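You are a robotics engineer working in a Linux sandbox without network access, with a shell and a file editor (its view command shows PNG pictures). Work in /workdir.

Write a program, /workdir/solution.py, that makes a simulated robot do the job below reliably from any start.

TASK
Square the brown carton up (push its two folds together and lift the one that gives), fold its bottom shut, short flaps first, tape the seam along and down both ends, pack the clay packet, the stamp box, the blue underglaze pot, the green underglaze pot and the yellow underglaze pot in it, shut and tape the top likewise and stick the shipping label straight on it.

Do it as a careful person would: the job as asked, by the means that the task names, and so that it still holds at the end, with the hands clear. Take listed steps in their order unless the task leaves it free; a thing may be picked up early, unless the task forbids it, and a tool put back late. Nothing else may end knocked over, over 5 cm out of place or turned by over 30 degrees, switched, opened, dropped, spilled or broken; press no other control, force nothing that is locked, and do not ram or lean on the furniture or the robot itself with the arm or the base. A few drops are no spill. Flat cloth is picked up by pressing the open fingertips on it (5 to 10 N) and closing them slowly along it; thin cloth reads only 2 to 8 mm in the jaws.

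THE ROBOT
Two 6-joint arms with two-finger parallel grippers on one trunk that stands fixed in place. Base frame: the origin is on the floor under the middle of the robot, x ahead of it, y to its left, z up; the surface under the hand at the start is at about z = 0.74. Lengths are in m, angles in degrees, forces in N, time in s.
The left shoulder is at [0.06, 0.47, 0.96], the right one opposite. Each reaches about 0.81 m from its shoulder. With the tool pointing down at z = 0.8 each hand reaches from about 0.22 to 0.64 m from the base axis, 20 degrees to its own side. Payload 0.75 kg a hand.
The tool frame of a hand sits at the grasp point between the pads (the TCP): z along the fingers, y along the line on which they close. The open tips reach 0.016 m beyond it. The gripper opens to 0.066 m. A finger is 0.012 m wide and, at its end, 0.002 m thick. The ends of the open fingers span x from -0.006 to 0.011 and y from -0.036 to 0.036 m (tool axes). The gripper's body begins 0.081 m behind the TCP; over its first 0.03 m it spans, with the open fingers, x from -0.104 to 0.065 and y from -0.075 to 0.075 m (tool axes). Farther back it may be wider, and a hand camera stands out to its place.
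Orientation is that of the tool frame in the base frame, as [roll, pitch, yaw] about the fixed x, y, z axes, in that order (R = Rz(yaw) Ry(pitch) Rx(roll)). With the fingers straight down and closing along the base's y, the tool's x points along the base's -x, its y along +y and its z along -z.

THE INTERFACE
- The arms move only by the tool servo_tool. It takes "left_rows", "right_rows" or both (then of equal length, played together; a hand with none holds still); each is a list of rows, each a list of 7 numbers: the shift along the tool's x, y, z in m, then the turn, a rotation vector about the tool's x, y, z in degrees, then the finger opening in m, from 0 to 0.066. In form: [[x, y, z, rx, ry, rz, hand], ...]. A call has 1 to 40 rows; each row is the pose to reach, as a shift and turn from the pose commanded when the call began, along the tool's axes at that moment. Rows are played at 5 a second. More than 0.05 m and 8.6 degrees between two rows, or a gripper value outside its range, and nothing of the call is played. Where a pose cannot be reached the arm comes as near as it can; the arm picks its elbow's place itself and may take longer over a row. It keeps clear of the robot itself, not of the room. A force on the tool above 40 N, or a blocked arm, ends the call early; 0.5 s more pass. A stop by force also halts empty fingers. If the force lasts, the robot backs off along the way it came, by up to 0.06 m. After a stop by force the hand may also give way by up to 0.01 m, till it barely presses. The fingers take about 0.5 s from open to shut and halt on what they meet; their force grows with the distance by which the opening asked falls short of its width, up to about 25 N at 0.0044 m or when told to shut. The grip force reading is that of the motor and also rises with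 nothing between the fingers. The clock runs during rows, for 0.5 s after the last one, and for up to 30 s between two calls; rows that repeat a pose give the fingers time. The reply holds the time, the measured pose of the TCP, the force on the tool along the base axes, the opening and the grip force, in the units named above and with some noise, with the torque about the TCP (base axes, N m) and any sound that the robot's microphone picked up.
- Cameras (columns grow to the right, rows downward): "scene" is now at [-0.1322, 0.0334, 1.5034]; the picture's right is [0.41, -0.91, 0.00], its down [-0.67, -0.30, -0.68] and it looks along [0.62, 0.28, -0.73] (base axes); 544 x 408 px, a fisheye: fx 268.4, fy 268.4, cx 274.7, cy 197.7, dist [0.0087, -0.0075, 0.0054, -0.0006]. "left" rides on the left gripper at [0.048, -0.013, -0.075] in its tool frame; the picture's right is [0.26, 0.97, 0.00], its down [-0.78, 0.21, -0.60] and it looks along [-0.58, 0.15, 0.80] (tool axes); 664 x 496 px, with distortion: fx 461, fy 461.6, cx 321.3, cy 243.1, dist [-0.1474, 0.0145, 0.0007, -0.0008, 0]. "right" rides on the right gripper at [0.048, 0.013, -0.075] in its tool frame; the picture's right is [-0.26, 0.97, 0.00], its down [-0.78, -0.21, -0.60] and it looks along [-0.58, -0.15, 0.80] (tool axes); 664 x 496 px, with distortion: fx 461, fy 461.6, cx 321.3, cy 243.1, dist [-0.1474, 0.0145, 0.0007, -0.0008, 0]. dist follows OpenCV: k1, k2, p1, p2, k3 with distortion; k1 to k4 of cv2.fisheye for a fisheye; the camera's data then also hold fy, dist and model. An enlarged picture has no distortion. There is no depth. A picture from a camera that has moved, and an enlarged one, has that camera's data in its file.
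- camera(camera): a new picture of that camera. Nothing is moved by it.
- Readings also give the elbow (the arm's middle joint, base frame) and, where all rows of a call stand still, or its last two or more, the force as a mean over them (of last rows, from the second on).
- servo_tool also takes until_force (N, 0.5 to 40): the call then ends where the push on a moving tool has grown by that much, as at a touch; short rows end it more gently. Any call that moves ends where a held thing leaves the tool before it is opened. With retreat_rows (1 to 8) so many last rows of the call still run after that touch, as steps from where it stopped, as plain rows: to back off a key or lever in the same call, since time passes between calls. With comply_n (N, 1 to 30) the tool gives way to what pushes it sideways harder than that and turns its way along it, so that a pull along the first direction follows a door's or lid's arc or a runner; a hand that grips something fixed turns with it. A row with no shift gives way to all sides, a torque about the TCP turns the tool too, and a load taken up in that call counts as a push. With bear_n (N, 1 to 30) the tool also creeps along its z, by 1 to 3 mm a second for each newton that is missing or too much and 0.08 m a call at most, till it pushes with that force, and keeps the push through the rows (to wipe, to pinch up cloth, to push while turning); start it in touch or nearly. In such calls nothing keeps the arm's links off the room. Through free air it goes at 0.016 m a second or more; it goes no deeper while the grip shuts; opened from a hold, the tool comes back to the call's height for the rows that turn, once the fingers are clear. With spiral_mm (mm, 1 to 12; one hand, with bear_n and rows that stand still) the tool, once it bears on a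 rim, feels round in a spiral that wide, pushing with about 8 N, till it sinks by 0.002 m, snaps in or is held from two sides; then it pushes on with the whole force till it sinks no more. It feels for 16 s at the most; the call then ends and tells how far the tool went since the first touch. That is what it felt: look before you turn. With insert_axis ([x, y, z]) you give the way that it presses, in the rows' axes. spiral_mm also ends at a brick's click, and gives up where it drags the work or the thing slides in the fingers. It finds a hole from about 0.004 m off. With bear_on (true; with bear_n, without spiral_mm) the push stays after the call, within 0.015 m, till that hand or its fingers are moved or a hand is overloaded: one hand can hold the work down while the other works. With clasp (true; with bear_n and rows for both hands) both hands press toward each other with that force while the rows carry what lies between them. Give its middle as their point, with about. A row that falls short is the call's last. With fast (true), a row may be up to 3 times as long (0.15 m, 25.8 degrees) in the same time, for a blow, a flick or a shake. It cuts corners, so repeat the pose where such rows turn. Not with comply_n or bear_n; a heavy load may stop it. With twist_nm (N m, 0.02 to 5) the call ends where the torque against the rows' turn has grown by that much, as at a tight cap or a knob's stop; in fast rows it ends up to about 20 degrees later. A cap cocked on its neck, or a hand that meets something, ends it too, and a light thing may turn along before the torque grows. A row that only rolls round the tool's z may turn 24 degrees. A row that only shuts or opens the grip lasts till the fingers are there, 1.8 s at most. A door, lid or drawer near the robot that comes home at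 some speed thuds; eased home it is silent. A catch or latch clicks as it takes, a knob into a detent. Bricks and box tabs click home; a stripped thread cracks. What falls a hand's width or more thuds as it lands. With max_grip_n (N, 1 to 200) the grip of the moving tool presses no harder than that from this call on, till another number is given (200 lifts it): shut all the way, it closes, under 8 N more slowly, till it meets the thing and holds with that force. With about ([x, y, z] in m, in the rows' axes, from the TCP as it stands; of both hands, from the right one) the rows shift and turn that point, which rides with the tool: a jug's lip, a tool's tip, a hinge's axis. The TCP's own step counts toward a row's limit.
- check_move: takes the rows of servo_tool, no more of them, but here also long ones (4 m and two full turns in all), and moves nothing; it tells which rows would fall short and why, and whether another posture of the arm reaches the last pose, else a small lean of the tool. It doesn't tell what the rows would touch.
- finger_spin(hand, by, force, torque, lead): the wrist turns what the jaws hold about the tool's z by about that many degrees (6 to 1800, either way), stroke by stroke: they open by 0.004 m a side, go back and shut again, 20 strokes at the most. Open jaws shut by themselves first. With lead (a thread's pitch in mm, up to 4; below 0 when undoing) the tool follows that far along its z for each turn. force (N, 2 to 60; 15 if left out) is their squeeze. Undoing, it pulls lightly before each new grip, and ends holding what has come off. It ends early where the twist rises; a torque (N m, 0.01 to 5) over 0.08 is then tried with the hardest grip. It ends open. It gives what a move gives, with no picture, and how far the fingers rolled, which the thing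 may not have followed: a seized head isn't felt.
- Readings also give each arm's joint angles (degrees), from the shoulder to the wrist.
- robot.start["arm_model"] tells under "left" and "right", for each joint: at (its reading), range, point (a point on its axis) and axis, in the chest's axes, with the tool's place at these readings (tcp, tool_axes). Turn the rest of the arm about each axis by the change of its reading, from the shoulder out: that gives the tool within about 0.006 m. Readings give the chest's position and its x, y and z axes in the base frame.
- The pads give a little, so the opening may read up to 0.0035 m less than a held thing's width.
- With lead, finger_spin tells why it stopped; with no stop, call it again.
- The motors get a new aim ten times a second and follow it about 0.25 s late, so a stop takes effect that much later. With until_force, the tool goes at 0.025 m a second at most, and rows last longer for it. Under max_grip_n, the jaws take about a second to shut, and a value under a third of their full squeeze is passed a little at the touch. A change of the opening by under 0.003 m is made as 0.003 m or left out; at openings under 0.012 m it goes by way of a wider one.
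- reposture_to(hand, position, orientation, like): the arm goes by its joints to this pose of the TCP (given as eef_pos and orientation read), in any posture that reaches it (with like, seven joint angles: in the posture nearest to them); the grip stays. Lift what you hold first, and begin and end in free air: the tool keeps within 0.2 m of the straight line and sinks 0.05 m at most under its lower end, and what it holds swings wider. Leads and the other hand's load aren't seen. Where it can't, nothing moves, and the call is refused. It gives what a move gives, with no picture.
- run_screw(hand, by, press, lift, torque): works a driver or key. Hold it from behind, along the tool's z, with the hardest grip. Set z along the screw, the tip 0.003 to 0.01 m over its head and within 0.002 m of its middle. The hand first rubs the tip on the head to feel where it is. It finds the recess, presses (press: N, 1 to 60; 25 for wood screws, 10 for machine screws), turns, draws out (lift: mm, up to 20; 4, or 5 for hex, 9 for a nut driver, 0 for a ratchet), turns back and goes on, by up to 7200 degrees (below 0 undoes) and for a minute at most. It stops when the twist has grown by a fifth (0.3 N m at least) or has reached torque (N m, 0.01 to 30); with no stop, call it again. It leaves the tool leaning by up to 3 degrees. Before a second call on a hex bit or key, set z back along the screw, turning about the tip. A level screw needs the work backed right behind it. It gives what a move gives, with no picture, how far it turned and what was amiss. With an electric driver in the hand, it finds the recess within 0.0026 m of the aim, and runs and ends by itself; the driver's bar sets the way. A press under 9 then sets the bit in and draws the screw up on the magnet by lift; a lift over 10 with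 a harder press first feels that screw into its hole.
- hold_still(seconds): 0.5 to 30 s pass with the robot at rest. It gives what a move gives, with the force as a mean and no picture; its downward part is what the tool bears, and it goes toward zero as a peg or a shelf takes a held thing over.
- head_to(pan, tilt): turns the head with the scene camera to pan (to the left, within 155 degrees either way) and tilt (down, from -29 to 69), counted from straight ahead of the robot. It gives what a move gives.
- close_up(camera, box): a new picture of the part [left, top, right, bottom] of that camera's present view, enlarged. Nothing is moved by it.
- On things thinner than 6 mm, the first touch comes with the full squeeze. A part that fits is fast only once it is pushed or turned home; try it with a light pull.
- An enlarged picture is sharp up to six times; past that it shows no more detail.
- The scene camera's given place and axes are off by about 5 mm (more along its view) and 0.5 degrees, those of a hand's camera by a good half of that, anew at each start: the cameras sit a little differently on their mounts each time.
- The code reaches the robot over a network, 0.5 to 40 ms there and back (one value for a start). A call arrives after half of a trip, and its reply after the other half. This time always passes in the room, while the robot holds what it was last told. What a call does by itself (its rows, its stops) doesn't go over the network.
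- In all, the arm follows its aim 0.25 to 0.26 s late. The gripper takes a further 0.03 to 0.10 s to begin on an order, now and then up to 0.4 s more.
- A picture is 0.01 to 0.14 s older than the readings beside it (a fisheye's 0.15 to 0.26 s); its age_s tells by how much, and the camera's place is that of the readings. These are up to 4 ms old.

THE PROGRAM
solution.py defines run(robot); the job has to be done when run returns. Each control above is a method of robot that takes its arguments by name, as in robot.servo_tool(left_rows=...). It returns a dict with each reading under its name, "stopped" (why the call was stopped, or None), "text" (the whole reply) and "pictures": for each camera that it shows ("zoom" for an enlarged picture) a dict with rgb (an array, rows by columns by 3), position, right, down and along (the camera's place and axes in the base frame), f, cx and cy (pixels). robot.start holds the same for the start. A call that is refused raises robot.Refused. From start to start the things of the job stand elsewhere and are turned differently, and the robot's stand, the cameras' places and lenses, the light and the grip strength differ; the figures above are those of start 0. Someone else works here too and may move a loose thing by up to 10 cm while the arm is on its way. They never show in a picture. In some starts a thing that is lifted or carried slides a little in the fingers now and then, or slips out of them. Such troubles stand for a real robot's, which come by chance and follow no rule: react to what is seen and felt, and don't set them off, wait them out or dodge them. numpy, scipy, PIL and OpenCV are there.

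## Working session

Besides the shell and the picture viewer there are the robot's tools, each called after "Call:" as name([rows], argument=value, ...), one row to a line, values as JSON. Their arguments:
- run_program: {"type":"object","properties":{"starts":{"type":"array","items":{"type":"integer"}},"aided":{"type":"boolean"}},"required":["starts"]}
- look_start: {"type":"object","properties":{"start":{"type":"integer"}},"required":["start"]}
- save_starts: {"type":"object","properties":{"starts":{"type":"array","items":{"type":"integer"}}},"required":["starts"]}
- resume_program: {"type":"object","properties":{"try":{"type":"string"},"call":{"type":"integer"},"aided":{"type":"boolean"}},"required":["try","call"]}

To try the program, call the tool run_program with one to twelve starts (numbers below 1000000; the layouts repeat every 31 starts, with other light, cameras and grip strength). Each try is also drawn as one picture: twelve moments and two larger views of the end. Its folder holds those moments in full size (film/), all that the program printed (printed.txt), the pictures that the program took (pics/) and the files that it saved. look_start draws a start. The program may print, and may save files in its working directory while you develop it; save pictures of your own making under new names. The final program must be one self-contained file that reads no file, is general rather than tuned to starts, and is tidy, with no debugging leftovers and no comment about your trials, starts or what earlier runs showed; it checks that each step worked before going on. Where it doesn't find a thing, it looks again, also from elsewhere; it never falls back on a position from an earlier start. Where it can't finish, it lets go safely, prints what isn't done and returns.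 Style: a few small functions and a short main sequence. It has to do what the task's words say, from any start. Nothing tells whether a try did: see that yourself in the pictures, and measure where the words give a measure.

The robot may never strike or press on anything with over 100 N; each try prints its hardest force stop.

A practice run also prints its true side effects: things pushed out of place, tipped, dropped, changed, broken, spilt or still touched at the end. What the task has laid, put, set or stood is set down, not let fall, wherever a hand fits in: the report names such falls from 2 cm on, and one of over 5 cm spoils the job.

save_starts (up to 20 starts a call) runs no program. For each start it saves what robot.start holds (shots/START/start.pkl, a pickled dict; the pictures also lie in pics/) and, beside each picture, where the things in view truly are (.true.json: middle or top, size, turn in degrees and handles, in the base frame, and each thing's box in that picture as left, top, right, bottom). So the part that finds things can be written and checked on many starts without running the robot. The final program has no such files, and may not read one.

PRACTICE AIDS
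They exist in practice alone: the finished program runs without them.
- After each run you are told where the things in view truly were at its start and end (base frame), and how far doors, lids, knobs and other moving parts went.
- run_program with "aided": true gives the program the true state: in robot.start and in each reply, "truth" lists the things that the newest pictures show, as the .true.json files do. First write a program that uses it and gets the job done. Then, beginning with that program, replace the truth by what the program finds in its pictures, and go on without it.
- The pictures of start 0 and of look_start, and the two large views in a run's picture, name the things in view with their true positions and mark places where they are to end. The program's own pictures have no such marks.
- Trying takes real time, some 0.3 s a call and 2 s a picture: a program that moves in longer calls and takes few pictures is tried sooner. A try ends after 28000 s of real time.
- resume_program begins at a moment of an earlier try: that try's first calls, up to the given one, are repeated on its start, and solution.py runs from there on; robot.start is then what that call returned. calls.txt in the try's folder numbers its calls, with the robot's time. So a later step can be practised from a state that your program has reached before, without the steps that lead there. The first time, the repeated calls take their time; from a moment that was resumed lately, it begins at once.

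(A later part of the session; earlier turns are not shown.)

```bash
cd /workdir; cat dev/p4_tape.py
```

```text
# ---------------------------------------------------------------- the tape gun

NOSE, GUN_MIDDLE = vec(0.195, 0, -0.029), vec(0.058, 0.01, 0)
PIVOT = 36
# By how much the roller gives way for each newton, as the handle twists in the jaws.
GIVE = 0.0023
ROLLER_RADIUS = 0.012
GUN_GRIP = Way(vec(0, 0, -0.002), frame(sloped(X, 90 - PIVOT), x=X))


def with_gun(point, place, axes, grip=0, push=None, held=GUN_GRIP):
    """The waypoint that brings that point of the gun to place."""
    return Way(place + axes @ (held.p - point), axes @ held.R, grip, push)


def on_its_nose(grip_point, yaw, tilt, grip=0, push=None):
    """The gun tipped up from where it lies. Up to PIVOT it turns between the fingers of the upright hand."""
    way = with_gun(NOSE, grip_point + rot(Z, yaw) @ NOSE, rot(Z, yaw) @ rot(Y, tilt), grip, push)
    return way._replace(R=rot(Z, yaw) @ rot(Y, max(tilt, PIVOT)) @ GUN_GRIP.R)


def tipping_place(arm, gun):
    """Where, drawn back and turned as little as can be, the wrist can tip the gun up."""
    for change, back in sorted(product(range(-20, 21), np.arange(0, 0.17, 0.02)), key=lambda pair: abs(pair[0]) + 150 * pair[1]):
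        place = Place(gun.p - heading(gun.yaw) * back, gun.yaw + change)
        ways = [on_its_nose(gun.p, place.yaw, 0), on_its_nose(*place[:2], 0), on_its_nose(*place[:2], PIVOT), raised(place)]
        joints = [arm.solve(*way[:2]) for way in ways]
        if all(q is not None and q[2] > 32 and q[4] > 0 and abs(q[5]) < 170 and abs(q[5] - joints[0][5]) < 90 for q in joints):
            return place
    raise Failure('the tape gun is out of reach')


def raised(place):
    way = on_its_nose(*place[:2], 50)
    return way._replace(p=way.p + Z * 0.08 - heading(place.yaw) * 0.03, push=ZERO)


def gun_aloft(box):
    return with_gun(GUN_GRIP.p, vec(0.4, -0.4, 1.14), rot(Z, azimuth(box.t) + 90) @ rot(Y, 55))


def carry_gun(bot, way):
    """Take the gun round to way with its nose low throughout, or it would swing down between the fingers."""
    right, start = bot.right, bot.right.goal
    roll = right.goal_q[5] - right.solve(way.p, way.R)[5]
    turn = roll + wrap(azimuth(way.R[:, 1]) - azimuth(start.R[:, 1]) - roll)
    steps = {k: between(start, Way(way.p, rot(Z, -turn) @ way.R, 0, ZERO), k) for k in np.linspace(0, 1, 7)[1:]}
    bot.fly({right: [step._replace(R=rot(Z, turn * k) @ step.R) for k, step in steps.items()]}, turn=39)


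def try_gun(bot, gun, place):
    """Take the handle lightly, tip the gun up on its nose, grip it hard and lift it."""
    right, way = bot.right, on_its_nose(gun.p, place.yaw, 0, 0.056)
    bot.swing({right: right.touch(way.p + Z * 0.12, way.R, 0.056)})
    bot.fly({right: way._replace(p=way.p + Z * 0.055)})
    if not (bot.gets_through({right: way}, 0.05, until_force=20) and bot.gets_through({right: [Way(grip=0)] * 7}, max_grip_n=12) and 0.018 < right.width < 0.031):
        return False
    bot.move({right: [on_its_nose(*place[:2], tilt, 0, Z * 2.5) for tilt in (1, 12, 24, PIVOT)]}, 0.06)
    bot.move({right: [Way()] * 4}, max_grip_n=200)
    right.hold(4.5, *(GUN_GRIP.R.T @ (point - GUN_GRIP.p) for point in (GUN_MIDDLE, ROLLER)))
    bot.fly({right: raised(place)}, 0.1)
    return right.width > 0.015


def turn_gun_over(bot, gun, home):
    """A gun that has fallen on its back is hung by its handle, and laid down the other way."""
    right = bot.right

    def swung(nose, yaw, tilt, lean=0, up=0, grip=0):
        tip = level(nose, TABLE + 0.008 + up + 0.226 * sin(tilt)) - heading(yaw) * 0.25 * cos(tilt)
        return right.touch(tip, frame(sloped(heading(yaw), 90 + lean), x=heading(yaw)), grip, Z * 3 * sin(tilt))

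    rising = partial(swung, gun.p + heading(gun.yaw) * 0.25, gun.yaw)
    sinking = partial(swung, home.p + heading(home.yaw) * 0.14, home.yaw + 180)
    bot.swing({right: rising(0, up=0.12, grip=0.056)})
    if bot.gets_through({right: rising(0, grip=0.056)}, 0.05, until_force=20) and bot.gets_through({right: [Way(grip=0)] * 7}, max_grip_n=14):
        bot.move({right: [rising(tilt, up=tilt / 2000) for tilt in range(0, 91, 10)]})
        bot.swing({right: sinking(90, 40, 0.04)}, 0.1)
        bot.gets_through({right: [sinking(tilt, min(40, 176 - tilt)) for tilt in range(96, 177, 8)]})


def take_gun(bot, bench):
    right = bot.right
    for _ in range(6):
        gun = bench.gun
        log('   gun', mm(gun.p), round(gun.yaw), gun.on_its_back)
        with suppress(Dropped):
            if gun.on_its_back:
                turn_gun_over(bot, gun, bench.gun_home)
            elif try_gun(bot, gun, tipping_place(right, gun)):
                bot.move({bot.left: Way()})  # a stop of one arm also takes the other's push away
                return carry_gun(bot, gun_aloft(bench.box))
        let_go(bot, right, 0.056, TABLE + 0.16)
        bot.rest(right)
        bench.see_gun()
    raise Failure('the tape gun cannot be picked up')


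def stand_gun_on_nose(bot, place):
    """A gun that has swung down between the fingers meets the table early; it is tipped back and brought again."""
    right = bot.right
    for _ in range(3):
        carry_gun(bot, raised(place))
        if bot.gets_through({right: on_its_nose(*place[:2], PIVOT, 0, -Z * 2)}, 0.06, until_force=18):
            return
        height = right.p[2] - TABLE
        arc = [(heading(place.yaw) * sin(a) + Z * (1 - cos(a))) * height * 0.8 for a in (15, 30, 45, 55)]
        bot.move({right: [Way(right.p - back, right.R, 0, -Z * 3) for back in arc]}, 0.06)
        bot.move({right: Way(right.goal.p + Z * 0.06, push=ZERO)})


def put_gun_back(bot, bench, home):
    right, place = bot.right, tipping_place(bot.right, home)
    bot.fly({right: gun_aloft(bench.box)})
    stand_gun_on_nose(bot, place)
    right.hold(0, ZERO, ZERO)
    bot.move({right: [on_its_nose(*place[:2], tilt, 0, -Z * 2) for tilt in (PIVOT, PIVOT, PIVOT, 24, 12, 0, 0)]
              + [on_its_nose(home.p, place.yaw, 0, 0, ZERO)]}, 0.06, max_grip_n=12)
    bot.move({right: [Way(grip=0.05)] * 3}, max_grip_n=200)
    bot.fly({right: right.touch(right.goal.p + Z * 0.12, right.goal.R)})
    bot.rest(right)
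    bench.see_gun()
    log('   back', mm(bench.gun.p - home.p), round(bench.gun.yaw - home.yaw))


class Roller:
    """Steers the gun's roller in the carton's axes: along the seam, across it and up."""

    def __init__(self, bot, box):
        self.bot, self.arm, self.top = bot, bot.right, box.top
        self.axes = np.column_stack([box.t, box.s, Z])
        self.held, self.aim, self.aside = GUN_GRIP, ZERO, 0.0
        self.miss = Z * (box.top[2] - BOTTOM_UP) * 0.045  # the arm sags the more, the lower it reaches
        self.swivel(-4)

    def way(self, along, up, pitch, ahead=0, down=0):
        """The handle is raised by pitch. Where the arm's reach needs it, the gun leans or is less pitched."""
        t, s, _ = self.axes.T
        self.aim, push = self.top + self.axes @ (along, self.aside, up), t * ahead - Z * down
        for ease in np.linspace(0, 1, 60):
            angle = np.interp(ease, (0.2, 1), (pitch, 80))
            lean = np.interp(pitch, (30, 45, 60, 110), (12, 9, 3, 0)) + min(6, 30 * ease)
            axes = frame(-s, x=-t * cos(angle) - Z * sin(angle)) @ rot(Y, lean)
            soft = axes @ unit(np.cross(Z, ROLLER))
            way = with_gun(ROLLER, self.aim - self.axes @ self.miss + soft * (soft @ push) * GIVE, axes, 0, push, self.held)
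            if norm(way.p - way.R @ Z * HAND - self.arm.shoulder) < 0.592:
                break
        return way

    def go(self, *poses, speed=0.045):
        """What is heard on the way: tape that comes off the roll rips, and snaps where it parts."""
        self.bot.heard = []
        for pose in poses:
            if not self.bot.gets_through({self.arm: [self.way(*pose)]}, speed):
                raise Astray('the tape gun is stuck')
            rep(self.bot, Box(self.top, *self.axes.T[:2]), mm(pose[:2]) + ' ' + ii(pose[2:]))
        return self.bot.heard

    def hangs(self, held):
        self.held, self.arm.lever = held, held.R.T @ (ROLLER - held.p)

    def swivel(self, degrees):
        """Take the gun to have turned between the fingers."""
        self.hangs(self.held._replace(R=rot(Y, degrees) @ self.held.R))

    def gun_axes(self):
        return self.arm.R @ self.held.R.T

    def hangs_well(self):
        """Bring the gun over the far edge, and measure how it hangs from the hand."""
        arm = self.arm
        self.bot.fly({arm: self.way(-0.11, 0.05, 110)}, 0.1)
        axes = self.gun_axes()
        origin = arm.p - axes @ self.held.p
        seen = find_held_gun(self.bot.zoom(origin + axes @ X * 0.11, 0.135), origin, axes, self.held.p)
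        if seen:
            origin, axes = seen
            self.hangs(Way(axes.T @ (arm.p - origin), axes.T @ arm.R))
            log(self.bot.n, 'seen', mm((origin + axes @ ROLLER - self.top) @ self.axes), 'held', mm(self.held.p - GUN_GRIP.p), ii(rotvec(GUN_GRIP.R @ self.held.R.T)))
        return bool(seen)

    def seen_off(self, finder, up=0.0):
        """How far the roller is seen to be from its aim; zero where it is hidden."""
        shift = finder(self.bot.zoom(self.aim, 0.13), self.aim + Z * up, self.gun_axes())
        log(self.bot.n, 'seen', shift is not None and mm((self.aim + shift - self.top) @ self.axes), 'miss', mm(self.miss))
        return ZERO if shift is None else shift @ self.axes

    def sunk(self):
        """How much lower than expected the roller has found the carton."""
        arm = self.arm
        return (arm.goal.p - arm.p + (arm.goal.R - arm.R) @ arm.lever)[2]

    def land(self):
        """Hop over the far edge and bear on the top; higher and farther in, if the roller goes down beside it."""
        sounds = []
        for along, hop in ((-0.094, 0.03), (-0.086, 0.039), (-0.078, 0.048)):
            sounds += self.go((-0.12, hop + 0.008, 116), (along, hop, 108))
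            ahead, across, _ = self.seen_off(roller_shift, -0.009)
            self.swivel(-0.9 * np.degrees(across / ROLLER[0]))
            sounds += self.go(*[(along + np.clip(-ahead - 0.008, 0, 0.014), *pose) for pose in ((hop - 0.002, 107), (ROLLER_RADIUS, 103, 1, 9))])
            log('   sunk', round(self.sunk(), 4))
            if self.sunk() < 0.009:
                return sounds
        raise Astray('the roller misses the top')

    def follow(self, along, pitch, share=0.0):
        """Roll on along the top. The height felt, the way off the seam and that share of the lag are made up for."""
        sounds = self.go((along, ROLLER_RADIUS, pitch, 1, 9))
        off = self.seen_off(roller_shift) + Z * self.sunk()
        if off[2] > 0.015 or off[0] < -0.035:
            raise Astray('the roller has caught')
        self.miss = self.miss + off * (share, 0, 0.7)
        self.swivel(-0.7 * np.degrees(off[1] / ROLLER[0]))
        return sounds


def roll_up_far_end(roller):
    roller.bot.fly({roller.arm: roller.way(-0.11, 0.05, 110)}, 0.05)
    roller.go((-0.155, 0.04, 115), (-0.15, -0.042, 134), speed=0.1)
    roller.go((-0.126, -0.042, 134), (-0.125, -0.032, 134, 9))
    return roller.go((-0.125, 0.008, 130, 8))


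def roll_along_seam(roller, left):
    """The left hand lets go of the flaps once the tape holds them, and then presses the carton to the table."""
    bot, top, (t, s, _) = roller.bot, roller.top, roller.axes.T
    slant, spot = frame(sloped(rot(Z, -54) @ -t, 48), x=-Z), top - t * 0.03 + s * 0.03
    sounds = roller.go((-0.125, 0.014, 124, 1)) + roller.land()
    sounds += roller.follow(-0.075, 99) + roller.follow(-0.05, 93) + roller.follow(-0.015, 84)
    away = [Way(left.goal.p + Z * 0.03 + t * 0.02), Way(left.goal.p + Z * 0.05 + t * 0.06 + s * 0.12)]
    bot.fly({left: [Way(push=ZERO), *away, left.touch(top + s * 0.16 + Z * 0.05, slant, 0)]})
    roller.aside = 0.003
    sounds += roller.follow(0.02, 76, 0.5) + roller.follow(0.055, 68, 0.9)
    sounds += roller.go((0.1, ROLLER_RADIUS, 61, 1, 8), (0.104, 0.014, 60, 0, 1), (0.11, 0.024, 50), (0.112, 0.022, 30))
    roller.miss = roller.miss + np.clip(roller.seen_off(hub_shift), (-0.03, 0, 0), (0.005, 0, 0))
    roller.aside = 0.009
    bot.fly({left: left.touch(spot + Z * 0.04, slant)})
    bot.move({left: [left.touch(spot + Z * 0.003, slant, 0, -Z * 7), Way(push=t * 2.5 - Z * 11)]}, 0.04)
    return sounds


def roll_down_near_end(roller):
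    """What is heard till the roller has run down the wall. The blade then parts the tape."""
    sounds = roller.go((0.109, 0.02, 29), (0.109, ROLLER_RADIUS, 28, 0, 4), (0.124, ROLLER_RADIUS, 26, 0, 4),
                       (0.132, -0.017, 17), (0.128, -0.02, 14), (0.126, -0.022, 14, -6), (0.126, -0.038, 19, -6))
    roller.go((0.126, -0.053, 23, -6), (0.126, -0.05, 45, -6), (0.126, -0.05, 60, -4))
    roller.go((0.17, -0.04, 60), (0.17, 0.07, 75), speed=0.1)
    return sounds


def roll_tape(roller):
    """One strip from end to end. True if it was heard to come off the roll from the start, and in one piece."""
    bot, (left, right) = roller.bot, roller.bot.arms
    try:
        start = roll_up_far_end(roller)
        if 'rip' not in start:
            raise Astray('the tape has not taken hold')
        whole = 'snap' not in start + roll_along_seam(roller, left) + roll_down_near_end(roller)
    except Astray:
        log('   again', sys.exc_info()[1])
        drawn = right.p - roller.gun_axes() @ X * 0.04
        bot.move({right: [Way(right.p, right.R, 0, ZERO), Way(drawn), right.touch(drawn + Z * 0.08, right.R)]}, 0.06)
        whole = False
    drawn = left.goal.p - left.goal.R @ Z * 0.025
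    bot.fly({left: [Way(push=ZERO), Way(drawn), Way(grip=0.05), Way(drawn + Z * 0.07 + Y * 0.12)]}, 0.1)
    log('   strip', whole)
    return whole


def stroke(bot, bench):
    """One stroke of the gun over the flaps that the left hand holds shut. True if it went well."""
    box = bench.box._replace(top=bench.box.top + Z * BOARD)
    for _ in range(3):
        try:
            take_gun(bot, bench)
            roller = Roller(bot, box)
            if roller.hangs_well():
                return roll_tape(roller)
        finally:
            if bot.right.weight and bot.right.width > 0.015:
                put_gun_back(bot, bench, bench.gun_home)
    raise Failure('the tape gun does not stay in the hand')


def tape(bot, bench):
    """A gun that someone has moved has a new home; one that has been dropped keeps its old one."""
    last, gun = bench.gun, bench.see_gun()
    if last and norm(last.p - gun.p) > 0.025:
        bench.gun_home = gun
    try:
        return stroke(bot, bench)
    except Dropped:
        bench.gun = None
        let_go(bot, bot.right, OPEN, BOTTOM_UP + 0.15)
        raise Blocked('the tape gun slips out of the hand') from None


def is_taped(bot, box):
    """Whether the long flaps lie shut under tape that runs down both ends. The hand's camera looks at the far one."""
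    if min(box.flaps[::2]) < 78 or not tape_shows(bot.zoom(box.top, 0.16), box):
        return False
    right, axes = bot.right, frame(sloped(box.t, 80), x=-box.t)
    bot.swing({right: right.touch(box.top - box.t * 0.21 + Z * 0.03, axes, OPEN, ZERO)})
    return far_tape_shows(bot.picture(right), box)


def seal(bot, bench):
    """Shut the long flaps and tape them, till a whole strip holds them."""
    for strips in range(1, 5):
        slide_to(bot, bench, bench.station(bench.box.top[2]))
        shut_long_flaps(bot, bench)
        whole, box = tape(bot, bench), bench.see_box(90, 90)
        if (whole or strips > 2) and is_taped(bot, box):
            return
    raise Failure('the tape does not hold')
```

```bash
cd /workdir; sed -n 55,137p runs/164_start160/log.txt | cut -c1-260 | grep -v "^ *[0-9]* *rep" | head -90
```

```text
186 box 408,-88,927 137 skew -1 err 3,-1 0,1 52,88,90,84 bb=52 fb=90 lb=93 rb=96
   score 0.116 95,95,91,93
192 box 405,-89,927 137 skew -2 err 1,0 0,0 95,95,91,93 bb=90 fb=90 lb=94 rb=96
   gun 410,-507,769 -4 False
   gun score 0.7 2,-2,3
204 seen -112,4,50 held 4,0,2 -1,3,0
-155,40 115 pv 4 1 true -158,6,46 be 116 ln 1 f 5,-6,-7 l:113,-7,-60
-150,-42 134 pv 4 1 true -152,10,-36 be 135 ln 1 f 7,-6,-5 l:113,-7,-60
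-126,-42 134 pv 4 1 true -129,9,-40 be 136 ln 1 f -7,7,-6 l:113,-7,-60
   ! 209 persist>seal>tape>stroke>roll_tape>roll_up_far_end>go>gets_through heard: rip
-125,-32 134,9 pv 4 -7 true -123,9,-34 be 130 ln 0 f -13,7,-5 l:113,-7,-60
   ! 210 persist>seal>tape>stroke>roll_tape>roll_up_far_end>go>gets_through heard: rip
-125,8 130,8 pv 5 -7 true -114,11,9 be 126 ln 0 f -3,0,-4 l:112,-7,-60
-125,14 124,1 pv 7 -2 true -123,17,9 be 123 ln 3 f -4,6,-4 l:112,-7,-60
-120,38 116 pv 11 1 true -117,29,32 be 117 ln 8 f -2,0,-7 l:112,-7,-60
-94,30 108 pv 11 1 true -93,29,25 be 109 ln 8 f -5,7,-2 l:112,-7,-60
   patch score 0.61
214 seen -95,31,30 miss 0,0,0
-94,28 107 pv 12 1 true -92,4,27 be 108 ln 1 f 3,-6,-7 l:112,-7,-60
-94,12 103,1,9 pv 10 4 true -87,0,11 be 107 ln 0 f -3,5,8 l:112,-7,-60
   sunk -0.0024
   ! 217 persist>seal>tape>stroke>roll_tape>roll_along_seam>follow>go>gets_through heard: rip
-75,12 99,1,9 pv 9 5 true -64,-5,11 be 104 ln -1 f -3,5,6 l:112,-7,-60
   patch score 0.59
218 seen -66,-4,12 miss 0,0,0
   ! 219 persist>seal>tape>stroke>roll_tape>roll_along_seam>follow>go>gets_through heard: rip
-50,12 93,1,9 pv 8 5 true -38,-6,10 be 98 ln 0 f -2,5,5 l:112,-7,-60
   patch score 0.56
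220 seen -39,-6,12 miss 0,0,-1
   ! 221 persist>seal>tape>stroke>roll_tape>roll_along_seam>follow>go>gets_through heard: rip
-15,12 84,1,9 pv 5 4 true 0,-10,9 be 88 ln 0 f -1,5,6 l:112,-7,-60
   patch score 0.65
222 seen -1,-7,12 miss 0,0,-1
   ! 224 persist>seal>tape>stroke>roll_tape>roll_along_seam>follow>go>gets_through heard: rip
20,12 76,1,9 pv 4 0 true 23,-9,9 be 76 ln 0 f -2,-3,3 l:113,-8,-60
   patch score 0.7
225 seen 22,-9,12 miss 0,0,-2
   ! 226 persist>seal>tape>stroke>roll_tape>roll_along_seam>follow>go>gets_through heard: rip
55,12 68,1,9 pv 2 0 true 58,-8,10 be 68 ln 2 f -3,-4,5 l:113,-8,-60
   patch score 0.7
227 seen 57,-9,12 miss 1,0,-3
   ! 228 persist>seal>tape>stroke>roll_tape>roll_along_seam>go>gets_through heard: rip, rip
100,12 61,1,8 pv 0 -1 true 101,-7,9 be 60 ln 3 f -4,-3,4 l:113,-8,-60
104,14 60,0,1 pv 1 0 true 102,-8,10 be 60 ln 2 f -4,-5,-6 l:113,-8,-60
110,24 50 pv 0 0 true 106,-10,25 be 50 ln 6 f 0,-1,-3 l:113,-8,-60
112,22 30 pv 0 0 true 104,-9,22 be 30 ln 11 f -1,0,-2 l:113,-8,-60
   patch score 0.72
232 seen 91,2,22 miss 2,0,-5
109,20 29 pv 1 0 true 120,-3,19 be 28 ln 11 f -5,-4,-5 l:112,-9,-60
109,12 28,0,4 pv 0 0 true 129,-7,-4 be 29 ln 11 f -2,-2,-4 l:112,-9,-60
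124,12 26,0,4 pv 1 1 true 141,-7,-7 be 27 ln 11 f -6,-4,-4 l:112,-9,-60
132,-17 17 pv 1 0 true 141,-4,-18 be 16 ln 11 f -6,-4,-4 l:112,-9,-60
128,-20 14 pv 1 0 true 139,-2,-19 be 14 ln 12 f 0,1,-1 l:112,-9,-60
   ! 240 persist>seal>tape>stroke>roll_tape>roll_down_near_end>go>gets_through heard: rip
126,-22 14,-6 pv -1 0 true 125,-8,-21 be 12 ln 8 f 13,4,-6 l:109,-18,-60
126,-38 19,-6 pv -1 1 true 125,-8,-33 be 17 ln 9 f 11,3,-5 l:109,-18,-60
   ! 242 persist>seal>tape>stroke>roll_tape>roll_down_near_end>go>gets_through heard: rip
126,-53 23,-6 pv -3 3 true 124,-13,-55 be 23 ln 7 f 10,4,-7 l:109,-18,-60
   ! 243 persist>seal>tape>stroke>roll_tape>roll_down_near_end>go>gets_through heard: snap
126,-50 45,-6 pv -5 6 true 126,-17,-58 be 48 ln 2 f 8,5,-4 l:109,-18,-60
126,-50 60,-4 pv -5 6 true 135,-17,-53 be 63 ln -3 f 2,0,-6 l:109,-18,-60
170,-40 60 pv -4 6 true 203,-23,-48 be 65 ln -2 f -5,-5,-5 l:109,-18,-60
170,70 75 pv 1 5 true 201,-2,61 be 79 ln 2 f 1,1,-7 l:109,-18,-60
   strip True
   ! 249 persist>seal>tape>stroke>put_gun_back>stand_gun_on_nose>carry_gun>fly>gets_through heard: thud stopped in row 6 (right hand): the held thing left the tool; the commanded pose is now the measured one
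249 R p415,-417,1120 e0,0,0 r0,0,0 f-1,2,0 w0 q10,-11,93,-2,78,1 |
BLOCKED 251
   score 0.112 98,97,91,94
254 box 405,-97,927 140 skew -1 err 5,0 0,1 98,97,91,94 fb=90 rb=96
   score 0.081 97,97,91,91
258 box 405,-100,927 140 skew -1 err 4,0 1,1 97,97,91,91 bb=90 fb=90 ft=2 lb=93 rb=96
   gun 601,-628,769 172 True
   ! 260 persist>seal>tape>stroke>take_gun>turn_gun_over>swing>fly>gets_through stopped in row 12 (right hand): the force on the tool passed its limit at 40 N (the readings are from after the stop); the commanded pose is now the measured one
260 R p544,-569,971 e0,0,0 r0,0,0 f8,-1,1 w56 q-10,30,64,-1,86,-7 |
BLOCKED 260
   score 0.117 99,97,90,92
263 box 407,-98,927 139 skew -1 err 4,-1 0,1 99,97,90,92 fb=90 rb=96
   score 0.083 98,97,91,92
267 box 405,-102,927 140 skew -1 err 4,0 1,1 98,97,91,92 bb=90 fb=90 lb=93 rb=96
   gun 601,-628,769 172 True
   ! 269 persist>seal>tape>stroke>take_gun>turn_gun_over>swing>fly>gets_through stopped in row 14 (right hand): the force on the tool passed its limit at 40 N (the readings are from after the stop); the commanded pose is now the measured one
269 R p579,-569,931 e0,0,0 r0,0,0 f10,0,0 w56 q-10,39,56,-1,84,-8 |
FAILURE an arm met something on its way [('main', 2442), ('persist', 2284), ('seal', 1907), ('tape', 1886), ('stroke', 1870), ('take_gun', 1684), ('turn_gun_over', 1670), ('swing', 334), ('fly', 304), ('move', 300)]
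```

```bash
cd /workdir; sed -n 60,70p runs/164_start167/log.txt | cut -c1-300; grep -n "back" runs/164_start*/log.txt | grep "   back" | cut -c1-100; diff dev/old/r152/p4_tape.py dev/p4_tape.py
```

```text
216 box 443,-87,927 142 skew -1 err 3,-1 0,1 52,88,90,85 bb=52 fb=90 lb=91 rb=95
   score 0.086 96,97,92,94
222 box 440,-89,927 142 skew -3 err 2,0 0,0 96,97,92,94 bb=90 fb=90 lb=92 rb=95
   gun 616,-618,769 -2 False
   ! 228 persist>seal>tape>stroke>take_gun>try_gun>gets_through stopped in row 11 (right hand): the held thing left the tool; the commanded pose is now the measured one
228 R p492,-613,770 e0,0,0 r0,0,0 f2,0,1 w22 q-16,37,94,-4,47,166 |
   gun score 0.65 -5,5,-12
236 seen -104,4,36 held -14,0,-3 -1,5,-1
-155,40 115 pv 7 1 true -162,17,35 be 114 ln 6 f 8,-8,-9 l:114,-7,-60
-150,-42 134 pv 7 1 true -153,16,-45 be 134 ln 5 f 10,-9,-5 l:114,-7,-60
-126,-42 134 pv 7 1 true -126,18,-54 be 135 ln 2 f -10,11,-5 l:114,-7,-60
runs/164_start158/log.txt:122:   back 6,1,0 0
runs/164_start158/log.txt:263:   back 5,2,0 0
runs/164_start165/log.txt:118:   back 6,-2,0 -8
runs/164_start165/log.txt:261:   back 2,0,0 -9
runs/164_start166/log.txt:119:   back 3,3,0 8
runs/164_start166/log.txt:260:   back 4,4,0 8
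runs/164_start166/log.txt:327:   back 4,3,0 8
runs/164_start167/log.txt:127:   back 28,4,0 1
runs/164_start168/log.txt:124:   back 1,7,0 0
runs/164_start168/log.txt:267:   back 1,7,0 0
runs/164_start169/log.txt:121:   back 3,8,0 11
runs/164_start169/log.txt:262:   back 4,7,0 11
runs/164_start170/log.txt:120:   back 7,6,0 1
runs/164_start170/log.txt:260:   back 3,6,0 1
runs/164_start171/log.txt:120:   back 6,5,0 0
runs/164_start171/log.txt:261:   back 8,6,0 0
runs/164_start173/log.txt:127:   back 4,3,0 0
runs/164_start173/log.txt:269:   back 5,3,0 0
runs/164_start174/log.txt:120:   back 7,4,0 0
runs/164_start174/log.txt:263:   back 4,3,0 0
43a44,52
> def carry_gun(bot, way):
>     """Take the gun round to way with its nose low throughout, or it would swing down between the fingers."""
>     right, start = bot.right, bot.right.goal
>     roll = right.goal_q[5] - right.solve(way.p, way.R)[5]
>     turn = roll + wrap(azimuth(way.R[:, 1]) - azimuth(start.R[:, 1]) - roll)
>     steps = {k: between(start, Way(way.p, rot(Z, -turn) @ way.R, 0, ZERO), k) for k in np.linspace(0, 1, 7)[1:]}
>     bot.fly({right: [step._replace(R=rot(Z, turn * k) @ step.R) for k, step in steps.items()]}, turn=39)
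> 
> 
54,55c63
<     with suppress(Dropped):
<         bot.fly({right: raised(place)}, 0.1)
---
>     bot.fly({right: raised(place)}, 0.1)
58a67,83
> def turn_gun_over(bot, gun, home):
>     """A gun that has fallen on its back is hung by its handle, and laid down the other way."""
>     right = bot.right
> 
>     def swung(nose, yaw, tilt, lean=0, up=0, grip=0):
>         tip = level(nose, TABLE + 0.008 + up + 0.226 * sin(tilt)) - heading(yaw) * 0.25 * cos(tilt)
>         return right.touch(tip, frame(sloped(heading(yaw), 90 + lean), x=heading(yaw)), grip, Z * 3 * sin(tilt))
> 
>     rising = partial(swung, gun.p + heading(gun.yaw) * 0.25, gun.yaw)
>     sinking = partial(swung, home.p + heading(home.yaw) * 0.14, home.yaw + 180)
>     bot.swing({right: rising(0, up=0.12, grip=0.056)})
>     if bot.gets_through({right: rising(0, grip=0.056)}, 0.05, until_force=20) and bot.gets_through({right: [Way(grip=0)] * 7}, max_grip_n=14):
>         bot.move({right: [rising(tilt, up=tilt / 2000) for tilt in range(0, 91, 10)]})
>         bot.swing({right: sinking(90, 40, 0.04)}, 0.1)
>         bot.gets_through({right: [sinking(tilt, min(40, 176 - tilt)) for tilt in range(96, 177, 8)]})
> 
> 
61c86
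<     for _ in range(5):
---
>     for _ in range(6):
63,67c88,94
<         place = tipping_place(right, gun)
<         log('   gun', mm(gun.p), round(gun.yaw), mm(place.p - gun.p), round(place.yaw - gun.yaw))
<         if try_gun(bot, gun, place):
<             bot.move({bot.left: Way()})  # a stop of one arm also takes the other's push away
<             return bot.swing({right: gun_aloft(bench.box)})
---
>         log('   gun', mm(gun.p), round(gun.yaw), gun.on_its_back)
>         with suppress(Dropped):
>             if gun.on_its_back:
>                 turn_gun_over(bot, gun, bench.gun_home)
>             elif try_gun(bot, gun, tipping_place(right, gun)):
>                 bot.move({bot.left: Way()})  # a stop of one arm also takes the other's push away
>                 return carry_gun(bot, gun_aloft(bench.box))
78c105
<         bot.swing({right: raised(place)})
---
>         carry_gun(bot, raised(place))
109c136
<         self.swivel(-7)
---
>         self.swivel(-4)
245c272
< def tape(bot, bench):
---
> def stroke(bot, bench):
248,249d274
<     if norm(bench.gun.p - bench.see_gun().p) > 0.025:
<         bench.gun_home = bench.gun
256,258d280
<         except Dropped:
<             let_go(bot, bot.right, OPEN, BOTTOM_UP + 0.15)
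<             raise Blocked('the tape gun slips out of the hand') from None
260c282
<             if bot.right.weight:
---
>             if bot.right.weight and bot.right.width > 0.015:
262a285,297
> 
> 
> def tape(bot, bench):
>     """A gun that someone has moved has a new home; one that has been dropped keeps its old one."""
>     last, gun = bench.gun, bench.see_gun()
>     if last and norm(last.p - gun.p) > 0.025:
>         bench.gun_home = gun
>     try:
>         return stroke(bot, bench)
>     except Dropped:
>         bench.gun = None
>         let_go(bot, bot.right, OPEN, BOTTOM_UP + 0.15)
>         raise Blocked('the tape gun slips out of the hand') from None
```

```bash
cd /workdir; ls runs/164_start160; sed -n 244,252p runs/164_start160/calls.txt | cut -c1-400; cat dev/p0_base.py | sed -n 1,420p
```

```text
calls.txt
film
film.png
log.txt
pics
printed.txt
solution.py
state.pkl
truth.pkl
244 507.1 s servo_tool
245 508.3 s servo_tool
246 510.2 s servo_tool
247 514.0 s servo_tool
248 517.4 s servo_tool
249 519.5 s servo_tool
250 520.6 s servo_tool
251 521.5 s servo_tool
252 524.3 s servo_tool
"""Set a flat carton up, tape its bottom, pack it, tape its top and stick the label on.

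The steps are listed in STEPS, at the end of the file. Things are found by fitting their outlines to the pictures,
and the arms are led by a model of their soft joints. Lengths are in m, angles in degrees and forces in N.
"""
from collections import namedtuple
from contextlib import suppress
from functools import partial
from itertools import chain, product

import cv2
import numpy as np
from scipy.optimize import least_squares
from scipy.spatial.transform import Rotation

TABLE = 0.74
X, Y, Z = np.eye(3)
ZERO = np.zeros(3)


class Failure(Exception):
    """A step did not work."""


class Blocked(Failure):
    """An arm has met something."""


class Unseen(Failure):
    """A thing is not to be found in the pictures."""


class Astray(Failure):
    """The tape gun has left its way."""


class Dropped(Failure):
    """What a hand carried has slipped out of it."""


# ---------------------------------------------------------------- geometry

def vec(*values):
    return np.array(values, float)


def norm(v):
    return float(np.linalg.norm(v))


def unit(v):
    return np.asarray(v, float) / norm(v)


def cos(degrees):
    return np.cos(np.radians(degrees))


def sin(degrees):
    return np.sin(np.radians(degrees))


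def wrap(degrees, period=360):
    return (degrees + period / 2) % period - period / 2


def heading(degrees):
    return X * cos(degrees) + Y * sin(degrees)


def azimuth(v):
    return float(np.degrees(np.arctan2(v[1], v[0])))


def level(p, z=0.0):
    return vec(p[0], p[1], z)


def turned(rotvec):
    return Rotation.from_rotvec(rotvec, degrees=True).as_matrix()


def rot(axis, degrees):
    return turned(unit(axis) * degrees)


def rotvec(R):
    return Rotation.from_matrix(R).as_rotvec(degrees=True)


def frame(z, y=None, x=None):
    """Tool axes with the fingers along z, and y or x as near as can be to the one given."""
    z = unit(z)
    y = unit(np.cross(z, x) if y is None else y - np.dot(y, z) * z)
    return np.column_stack([np.cross(y, z), y, z])


def sloped(direction, degrees):
    """A level direction, tipped down."""
    return direction * cos(degrees) - Z * sin(degrees)


DOWN = frame(-Z, Y)


# ---------------------------------------------------------------- arms

UPPER_ARM, FOREARM, HAND, BEND = 0.3058, 0.3, 0.1997, 11.27
TIP, OPEN, REACH = 0.016, 0.066, 0.58
JOINT_RANGE = np.array([[-172, 172], [-100, 68], [5, 175], [-172, 172], [-102, 124], [-172, 172]])
STIFFNESS = vec(75, 230, 160, 100, 170, 12)
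FRICTION = vec(0.25, 0.5, 0.38, 0.14, 0.12, 0.38)
SAG = vec(0, 0.4, 0.1, 0, 0, 0)

# A waypoint: place, axes, opening, and the force that the hand is to exert. None keeps what was.
Way = namedtuple('Way', 'p R grip push', defaults=(None,) * 4)


class Arm:
    """The readings, the aim and the kinematics of one arm."""

    def __init__(self, side, reply):
        self.side, self.sign = side, 1 if side == 'left' else -1
        self.shoulder = vec(0.06, 0.47 * self.sign, 0.96)
        self.errors = np.zeros(12)  # of the joints' readings, of the camera's place and of its axes
        self.hold(0, ZERO, ZERO)
        self.read(reply)
        self.aim_here(min(self.width, OPEN))

    def read(self, reply):
        key = self.side + '_'
        if key + 'eef_pos' in reply:
            self.as_read = (np.array(reply[key + 'eef_pos']), Rotation.from_euler('xyz', reply[key + 'orientation'], degrees=True).as_matrix())
            self.force = np.array(reply[key + 'contact_force'])
            self.width = reply[key + 'width']
            self.q = np.array(reply[key + 'joint angles'])[[0, 1, 3, 4, 5, 6]]
            self.p, self.R = self.amended(*self.as_read, self.q, self.errors)

    def amended(self, p, R, q, errors):
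        """The true place and axes of something on the hand that is read at p, R."""
        (p0, R0), (p1, R1) = self.chain(q)[:2], self.chain(q + errors[:6])[:2]
        return p1 + R1 @ R0.T @ (p - p0), R1 @ R0.T @ R

    def camera(self, picture, q, errors):
        """The hand's picture with its camera where it truly is."""
        tool = self.chain(q)[1]
        p, turn = self.amended(picture['position'] + tool @ errors[6:9], turned(tool @ errors[9:]), q, errors)
        return repositioned(picture, p, turn)

    def hold(self, weight, middle, lever):
        """The weight in the hand, its middle and the point that pushes (tool axes)."""
        self.weight, self.middle, self.lever = weight, middle, lever

    def aim_here(self, grip):
        self.goal = Way(self.p, self.R, grip, ZERO)
        self.command = self.as_read
        self.goal_q, self.slack = self.q + self.errors[:6], np.zeros(6)

    def chain(self, q):
        """The tool's place and axes, the joints' axes and a point on each."""
        base = rot(Z, -self.sign * q[0])
        elbow = self.shoulder + base @ rot(Y, q[1] + BEND) @ Z * UPPER_ARM
        fore = base @ rot(Y, q[1] + q[2])
        wrist = elbow + fore @ Z * FOREARM
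        roll = fore @ rot(Z, -self.sign * q[3])
        R = roll @ rot(Y, q[4]) @ rot(Z, -self.sign * q[5])
        axes = [-self.sign * Z, base @ Y, base @ Y, -self.sign * fore @ Z, roll @ Y, -self.sign * R @ Z]
        return wrist + R @ Z * HAND, R, np.array(axes), np.array([self.shoulder] * 2 + [elbow] + [wrist] * 3)

    def solve(self, p, R, near=None):
        """Joint angles for a pose (those nearest to near, else with the wrist bent down), or None."""
        w = p - R @ Z * HAND - self.shoulder
        d = norm(w)
        if not 0.1 < d < UPPER_ARM + FOREARM - 0.003:
            return None
        lean = np.degrees(np.arctan2(norm(w[:2]), w[2]))
        upper = lean - np.degrees(np.arccos((UPPER_ARM ** 2 + d * d - FOREARM ** 2) / (2 * UPPER_ARM * d))) - BEND
        fore = lean + np.degrees(np.arccos((FOREARM ** 2 + d * d - UPPER_ARM ** 2) / (2 * FOREARM * d)))
        M = (rot(Z, azimuth(w)) @ rot(Y, fore)).T @ R
        found = []
        for s in (1, -1):
            q = vec(-self.sign * azimuth(w), upper, fore - upper, -self.sign * azimuth(s * M[:, 2]),
                    s * np.degrees(np.arccos(np.clip(M[2, 2], -1, 1))), -self.sign * azimuth(s * M[2] * (-1, 1, 1)))
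            if np.all((q - self.errors[:6] > JOINT_RANGE[:, 0]) & (q - self.errors[:6] < JOINT_RANGE[:, 1])):
                found.append(q)
        return min(found, key=lambda q: q[4] < 0 if near is None else norm(q - near), default=None)

    def compensate(self, way):
        """The pose to command so that the soft joints come to rest at way and exert its push."""
        q = self.solve(way.p, way.R, self.goal_q)
        if q is None:
            return self.amended(way.p, way.R, self.goal_q, -self.errors)
        self.slack = np.clip(self.slack + (q - self.goal_q) * 4, -FRICTION, FRICTION)
        self.goal_q = q
        _, _, axes, points = self.chain(q)
        torque = sum(np.sum(axes * np.cross(way.p + way.R @ at - points, force), axis=1)
                     for at, force in ((self.lever, way.push), (self.middle, Z * self.weight)))
        return self.chain(q - self.errors[:6] + self.slack - SAG + np.degrees(torque / STIFFNESS))[:2]

    def trim(self, gain=0.8):
        """Take what the free arm misses its goal by as an offset of the command."""
        p, R = self.command
        self.command = (p + gain * (self.p - self.goal.p), turned(gain * rotvec(self.R @ self.goal.R.T)) @ R)

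    def tip(self):
        return self.p + self.R @ Z * TIP

    def reaches(self, way):
        """Whether the arm gets there at ease, with its wrist bent down."""
        if not 0.2 < norm(way.p - way.R @ Z * HAND - self.shoulder) < 0.594:
            return False
        q = self.solve(way.p, way.R)
        return q is not None and q[1] < 66.5 and 15 < q[4] < 118 and abs(q[5]) < 150

    def touch(self, point, R, grip=None, push=None):
        """The waypoint with the fingertips at point; the hand leans from R as far as its reach needs."""
        axis = np.cross(R @ Z, point - self.shoulder)
        for lean in range(45):
            leant = rot(axis, lean) @ R
            wrist = point - leant @ Z * (HAND + TIP) - self.shoulder
            if norm(wrist) < REACH + min(0, 0.15 * (wrist[2] + 0.03)):
                break
        return Way(point - leant @ Z * TIP, leant, grip, push)


def between(a, b, t):
    return Way(a.p + (b.p - a.p) * t, turned(rotvec(b.R @ a.R.T) * t) @ a.R, b.grip, a.push + (b.push - a.push) * t)


def at_tip(point, R, grip=None, push=None, across=0.0):
    """The waypoint that puts the fingertips (or the point across from their middle) at point."""
    return Way(point - R @ vec(0, across, TIP), R, grip, push)


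class Robot:
    """Both arms and the cameras."""

    def __init__(self, api):
        self.api = api
        self.left, self.right = Arm('left', api.start), Arm('right', api.start)
        self.arms = (self.left, self.right)
        self.scene, self.correction, self.heard = None, None, []

    def call(self, name, **arguments):
        reply = getattr(self.api, name)(**arguments)
        for arm in self.arms:
            arm.read(reply)
        self.heard += [sound for line in reply['text'].splitlines() if line.startswith('heard:') for sound in line[6:].replace(',', ' ').split()]
        return reply

    def gets_through(self, paths, speed=0.08, turn=30, **options):
        """Play {arm: waypoints} together, waypoint by waypoint. False if the arms were stopped."""
        paths = {arm: [path] if isinstance(path, Way) else list(path) for arm, path in paths.items()}
        steps, last = [], {arm: arm.goal for arm in paths}
        for i in range(max(map(len, paths.values()))):
            ends = {arm: Way(*(old if new is None else new for new, old in zip(path[min(i, len(path) - 1)], last[arm])))
                    for arm, path in paths.items()}
            seconds = max(max(norm(ends[a].p - last[a].p) / speed, norm(rotvec(ends[a].R @ last[a].R.T)) / turn,
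                              norm(ends[a].push - last[a].push) / 15) for a in paths)
            count = max(1, int(np.ceil(seconds * 5 - 1e-6)))
            steps += [{a: between(last[a], ends[a], (k + 1) / count) for a in paths} for k in range(count)]
            last = ends
        while steps:
            part, steps = steps[:32], steps[32:]
            stopped = self.play(part, options)
            if stopped and 'held thing' not in stopped:
                return False
            if stopped and any(arm.weight and arm.side in stopped for arm in paths):
                raise Dropped('a thing slipped out of the hand')
            if stopped:
                misses = [sum(norm(step[arm].p - arm.p) + norm(step[arm].R - arm.R) / 10 for arm in paths) for step in part]
                steps = part[np.argmin(misses) + 1:] + steps
        return True

    def play(self, steps, options):
        tracks = {arm: [(*arm.compensate(step[arm]), step[arm].grip) for step in steps] for arm in steps[0]}
        gap = max(max(norm(t[0][0] - a.command[0]) / 0.045, norm(rotvec(t[0][1] @ a.command[1].T)) / 8)
                  for a, t in tracks.items())
        rows = {}
        for arm, track in tracks.items():
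            p0, R0 = arm.command
            first = [(*between(Way(p0, R0, 0, ZERO), Way(*track[0][:2], 0, ZERO), k / np.ceil(gap))[:2], track[0][2])
                     for k in range(1, int(np.ceil(gap)))]
            rows[arm.side + '_rows'] = [[*map(float, R0.T @ (p - p0)), *map(float, rotvec(R0.T @ R)), float(grip)]
                                        for p, R, grip in first + track]
        reply = self.call('servo_tool', **rows, **options)
        if 'the measured one' in (reply['stopped'] or ''):
            for arm in self.arms:
                arm.command = arm.as_read
        for arm, track in tracks.items():
            arm.goal, arm.command = steps[-1][arm], track[-1][:2]
            if reply['stopped']:
                arm.aim_here(arm.goal.grip)
            elif abs(arm.q[3] - arm.goal_q[3]) > 120:
                arm.goal_q = arm.q + arm.errors[:6]
        return reply['stopped']

    def move(self, paths, speed=0.08, turn=30, **options):
        if not self.gets_through(paths, speed, turn, **options):
            raise Blocked('an arm met something on its way')

    def fly(self, paths, speed=0.17, turn=36):
        """A move through free air."""
        self.move(paths, speed, turn)
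        for arm in paths:
            arm.trim()

    def flip_wrist(self, arm, q):
        """Rows can stall where the wrist is straight, so the robot goes to the angles q by its own joints."""
        readings = q - arm.errors[:6]
        p, R = arm.chain(readings)[:2]
        orientation, like = Rotation.from_matrix(R).as_euler('xyz', degrees=True), np.insert(readings, 2, 0)
        with suppress(self.api.Refused):
            reply = self.call('reposture_to', hand=arm.side, position=p.tolist(), orientation=orientation.tolist(), like=like.tolist())
            arm.aim_here(arm.goal.grip)
            if reply['stopped']:
                raise Blocked('an arm met something on its way')
            arm.command = (p, R)

    def swing(self, goals, speed=0.17, near=None):
        """Go to {arm: waypoint} by the joints."""
        goals = {arm: arm.touch(way.p + way.R @ Z * TIP, *way[1:]) if arm.solve(way.p, way.R) is None else way for arm, way in goals.items()}
        ends = {arm: arm.solve(way.p, way.R, near) for arm, way in goals.items()}
        if any(q is None for q in ends.values()):
            raise Failure('a pose is out of reach')
        for arm, q in ends.items():
            if q[4] * arm.goal_q[4] < 0:
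                self.flip_wrist(arm, q)
        poses = {arm: [arm.chain(arm.goal_q + (q - arm.goal_q) * t)[:2] for t in np.linspace(0, 1, 201)]
                 for arm, q in ends.items()}
        pace = np.max([[max(norm(b[0] - a[0]) / speed, norm(rotvec(b[1] @ a[1].T)) / 36) for a, b in zip(ps, ps[1:])]
                       for ps in poses.values()], axis=0).cumsum()
        marks = np.searchsorted(pace, np.linspace(0, pace[-1], int(pace[-1] * 5.5) + 2)[1:] - 1e-9) + 1
        self.fly({arm: [Way(*ps[k], goals[arm].grip, goals[arm].push) for k in marks] for arm, ps in poses.items()},
                 speed * 1.1, 39)

    def look(self, pan=-8, tilt=52):
        """Turn the head, and check its camera on the base plate."""
        self.call('head_to', pan=pan, tilt=tilt)
        picture = self.call('camera', camera='scene')['pictures']['scene']
        self.correction = calibration(picture)
        self.scene = corrected(picture, *self.correction)

    def picture(self, arm):
        picture = self.call('camera', camera=arm.side)['pictures'][arm.side]
        return arm.camera(balanced(picture, self.correction[2]), arm.q, arm.errors)

    def zoom(self, point, radius):
        """An enlarged picture from the head's camera of what lies within radius of point."""
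        u, v = project(self.scene, point)[0]
        half = radius / norm(point - self.scene['position']) * self.scene['f']
        height, width = self.scene['rgb'].shape[:2]
        box = [max(0, u - half), max(0, v - half), min(width - 1, u + half), min(height - 1, v + half)]
        return corrected(self.call('close_up', camera='scene', box=[int(b) for b in box])['pictures']['zoom'], *self.correction)

    def rest(self, *arms):
        """Take these arms up and out of the way."""
        goals = {arm: Way(vec(0.3, 0.47 * arm.sign, 1.08), DOWN, OPEN, ZERO) for arm in arms}
        if all(norm(arm.goal.p - way.p) < 0.001 for arm, way in goals.items()):
            return
        low = [arm for arm in arms if arm.goal.p[2] < 1.0]
        if low:
            self.fly({arm: arm.touch(level(arm.tip(), min(1.02, arm.p[2] + 0.12)), arm.goal.R, None, ZERO) for arm in low})
        self.swing(goals)

    def back_off(self, *arms):
        """Set down what these hands hold, open them, draw them back the way they point and take them away."""
        for arm in arms:
            if arm.weight:
                arm.hold(0, ZERO, ZERO)
                self.gets_through({arm: Way(level(arm.p, TABLE + 0.03), arm.R, None, ZERO)}, 0.04, until_force=14)
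        self.gets_through({arm: [Way(arm.p, arm.R, min(OPEN, arm.width + 0.025), ZERO)] * 4 + [arm.touch(arm.tip() - arm.R @ Z * 0.06 + Z * 0.02, arm.R)]
                           for arm in arms}, 0.06, max_grip_n=200)
        self.rest(*arms)

    def find(self, name, finder, point, radius, free=()):
        """What finder makes of a picture round point; failing that, with the free arms away and the head turned."""
        for attempt in range(3):
            if attempt:
                if free:
                    self.rest(*free)
                self.look(-8 + 12 * (-1) ** attempt, 52 + 2 * attempt)
            found = finder(self.zoom(point, radius + 0.05 * attempt))
            if found:
                return found
        raise Unseen(f'the {name} is not to be seen')


# ---------------------------------------------------------------- cameras

def lens(picture):
    matrix = np.array([[picture['f'], 0, picture['cx']], [0, picture.get('fy', picture['f']), picture['cy']], [0, 0, 1]])
    axes = np.array([picture['right'], picture['down'], picture['along']], float)
    return matrix, np.array(picture.get('dist', np.zeros(5)), float), axes


def repositioned(picture, position, turn):
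    return dict(picture, position=position, **{axis: turn @ picture[axis] for axis in ('right', 'down', 'along')})


def project(picture, points):
    matrix, dist, axes = lens(picture)
    q = (np.reshape(points, (-1, 3)) - picture['position']) @ axes.T
    flat = q[:, :2] / np.maximum(q[:, 2:], 1e-3)
    if picture.get('model') == 'fisheye':
        return cv2.fisheye.distortPoints(flat[:, None], matrix, dist)[:, 0]
    r2 = np.minimum(np.sum(flat ** 2, axis=1, keepdims=True), 2)
    return flat * (1 + dist[0] * r2 + dist[1] * r2 ** 2) * matrix.diagonal()[:2] + matrix[:2, 2]


def rays(picture, pixels):
    matrix, dist, axes = lens(picture)
    undistort = cv2.fisheye.undistortPoints if picture.get('model') == 'fisheye' else cv2.undistortPoints
    flat = undistort(np.array(pixels, float).reshape(-1, 1, 2), matrix, dist)[:, 0]
    return flat @ axes[:2] + axes[2]


def on_level(picture, pixels, z):
    d = rays(picture, pixels)
    return picture['position'] + d * ((z - picture['position'][2]) / d[:, 2:])
```

```bash
cd /workdir; for r in 153 155 158 164; do for d in runs/${r}_start*; do grep -H "held thing" $d/log.txt 2>/dev/null | grep -E "gun|tape" | grep -v "try_gun>gets_through" | cut -c1-200; done; done; echo; grep -H "held thing" runs/1[45]?_start*/log.txt | grep -E "take_gun|put_gun" | grep -v "try_gun>gets_through" | cut -c1-190 | tail -30
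```

```text
runs/153_start158/log.txt:   ! 463 persist>seal>tape>take_gun>swing>fly>gets_through heard: thud stopped in row 32 (right hand): the held thing left the tool; the commanded pose is now the measured on
runs/153_start160/log.txt:   ! 544 persist>seal>tape>take_gun>swing>fly>gets_through heard: thud stopped in row 3 (right hand): the held thing left the tool; the commanded pose is now the measured one
runs/158_start158/log.txt:   ! 519 take_gun>swing>fly>gets_through heard: thud stopped in row 31 (right hand): the held thing left the tool; the commanded pose is now the measured one
runs/164_start160/log.txt:   ! 249 persist>seal>tape>stroke>put_gun_back>stand_gun_on_nose>carry_gun>fly>gets_through heard: thud stopped in row 6 (right hand): the held thing left the tool; the comma
runs/164_start172/log.txt:   ! 251 persist>seal>tape>stroke>put_gun_back>stand_gun_on_nose>carry_gun>fly>gets_through stopped in row 9 (right hand): the held thing left the tool; the commanded pose is

runs/153_start158/log.txt:   ! 463 persist>seal>tape>take_gun>swing>fly>gets_through heard: thud stopped in row 32 (right hand): the held thing left the tool; the commanded pose is now the m
runs/153_start160/log.txt:   ! 544 persist>seal>tape>take_gun>swing>fly>gets_through heard: thud stopped in row 3 (right hand): the held thing left the tool; the commanded pose is now the me
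runs/158_start158/log.txt:   ! 519 take_gun>swing>fly>gets_through heard: thud stopped in row 31 (right hand): the held thing left the tool; the commanded pose is now the measured one
```

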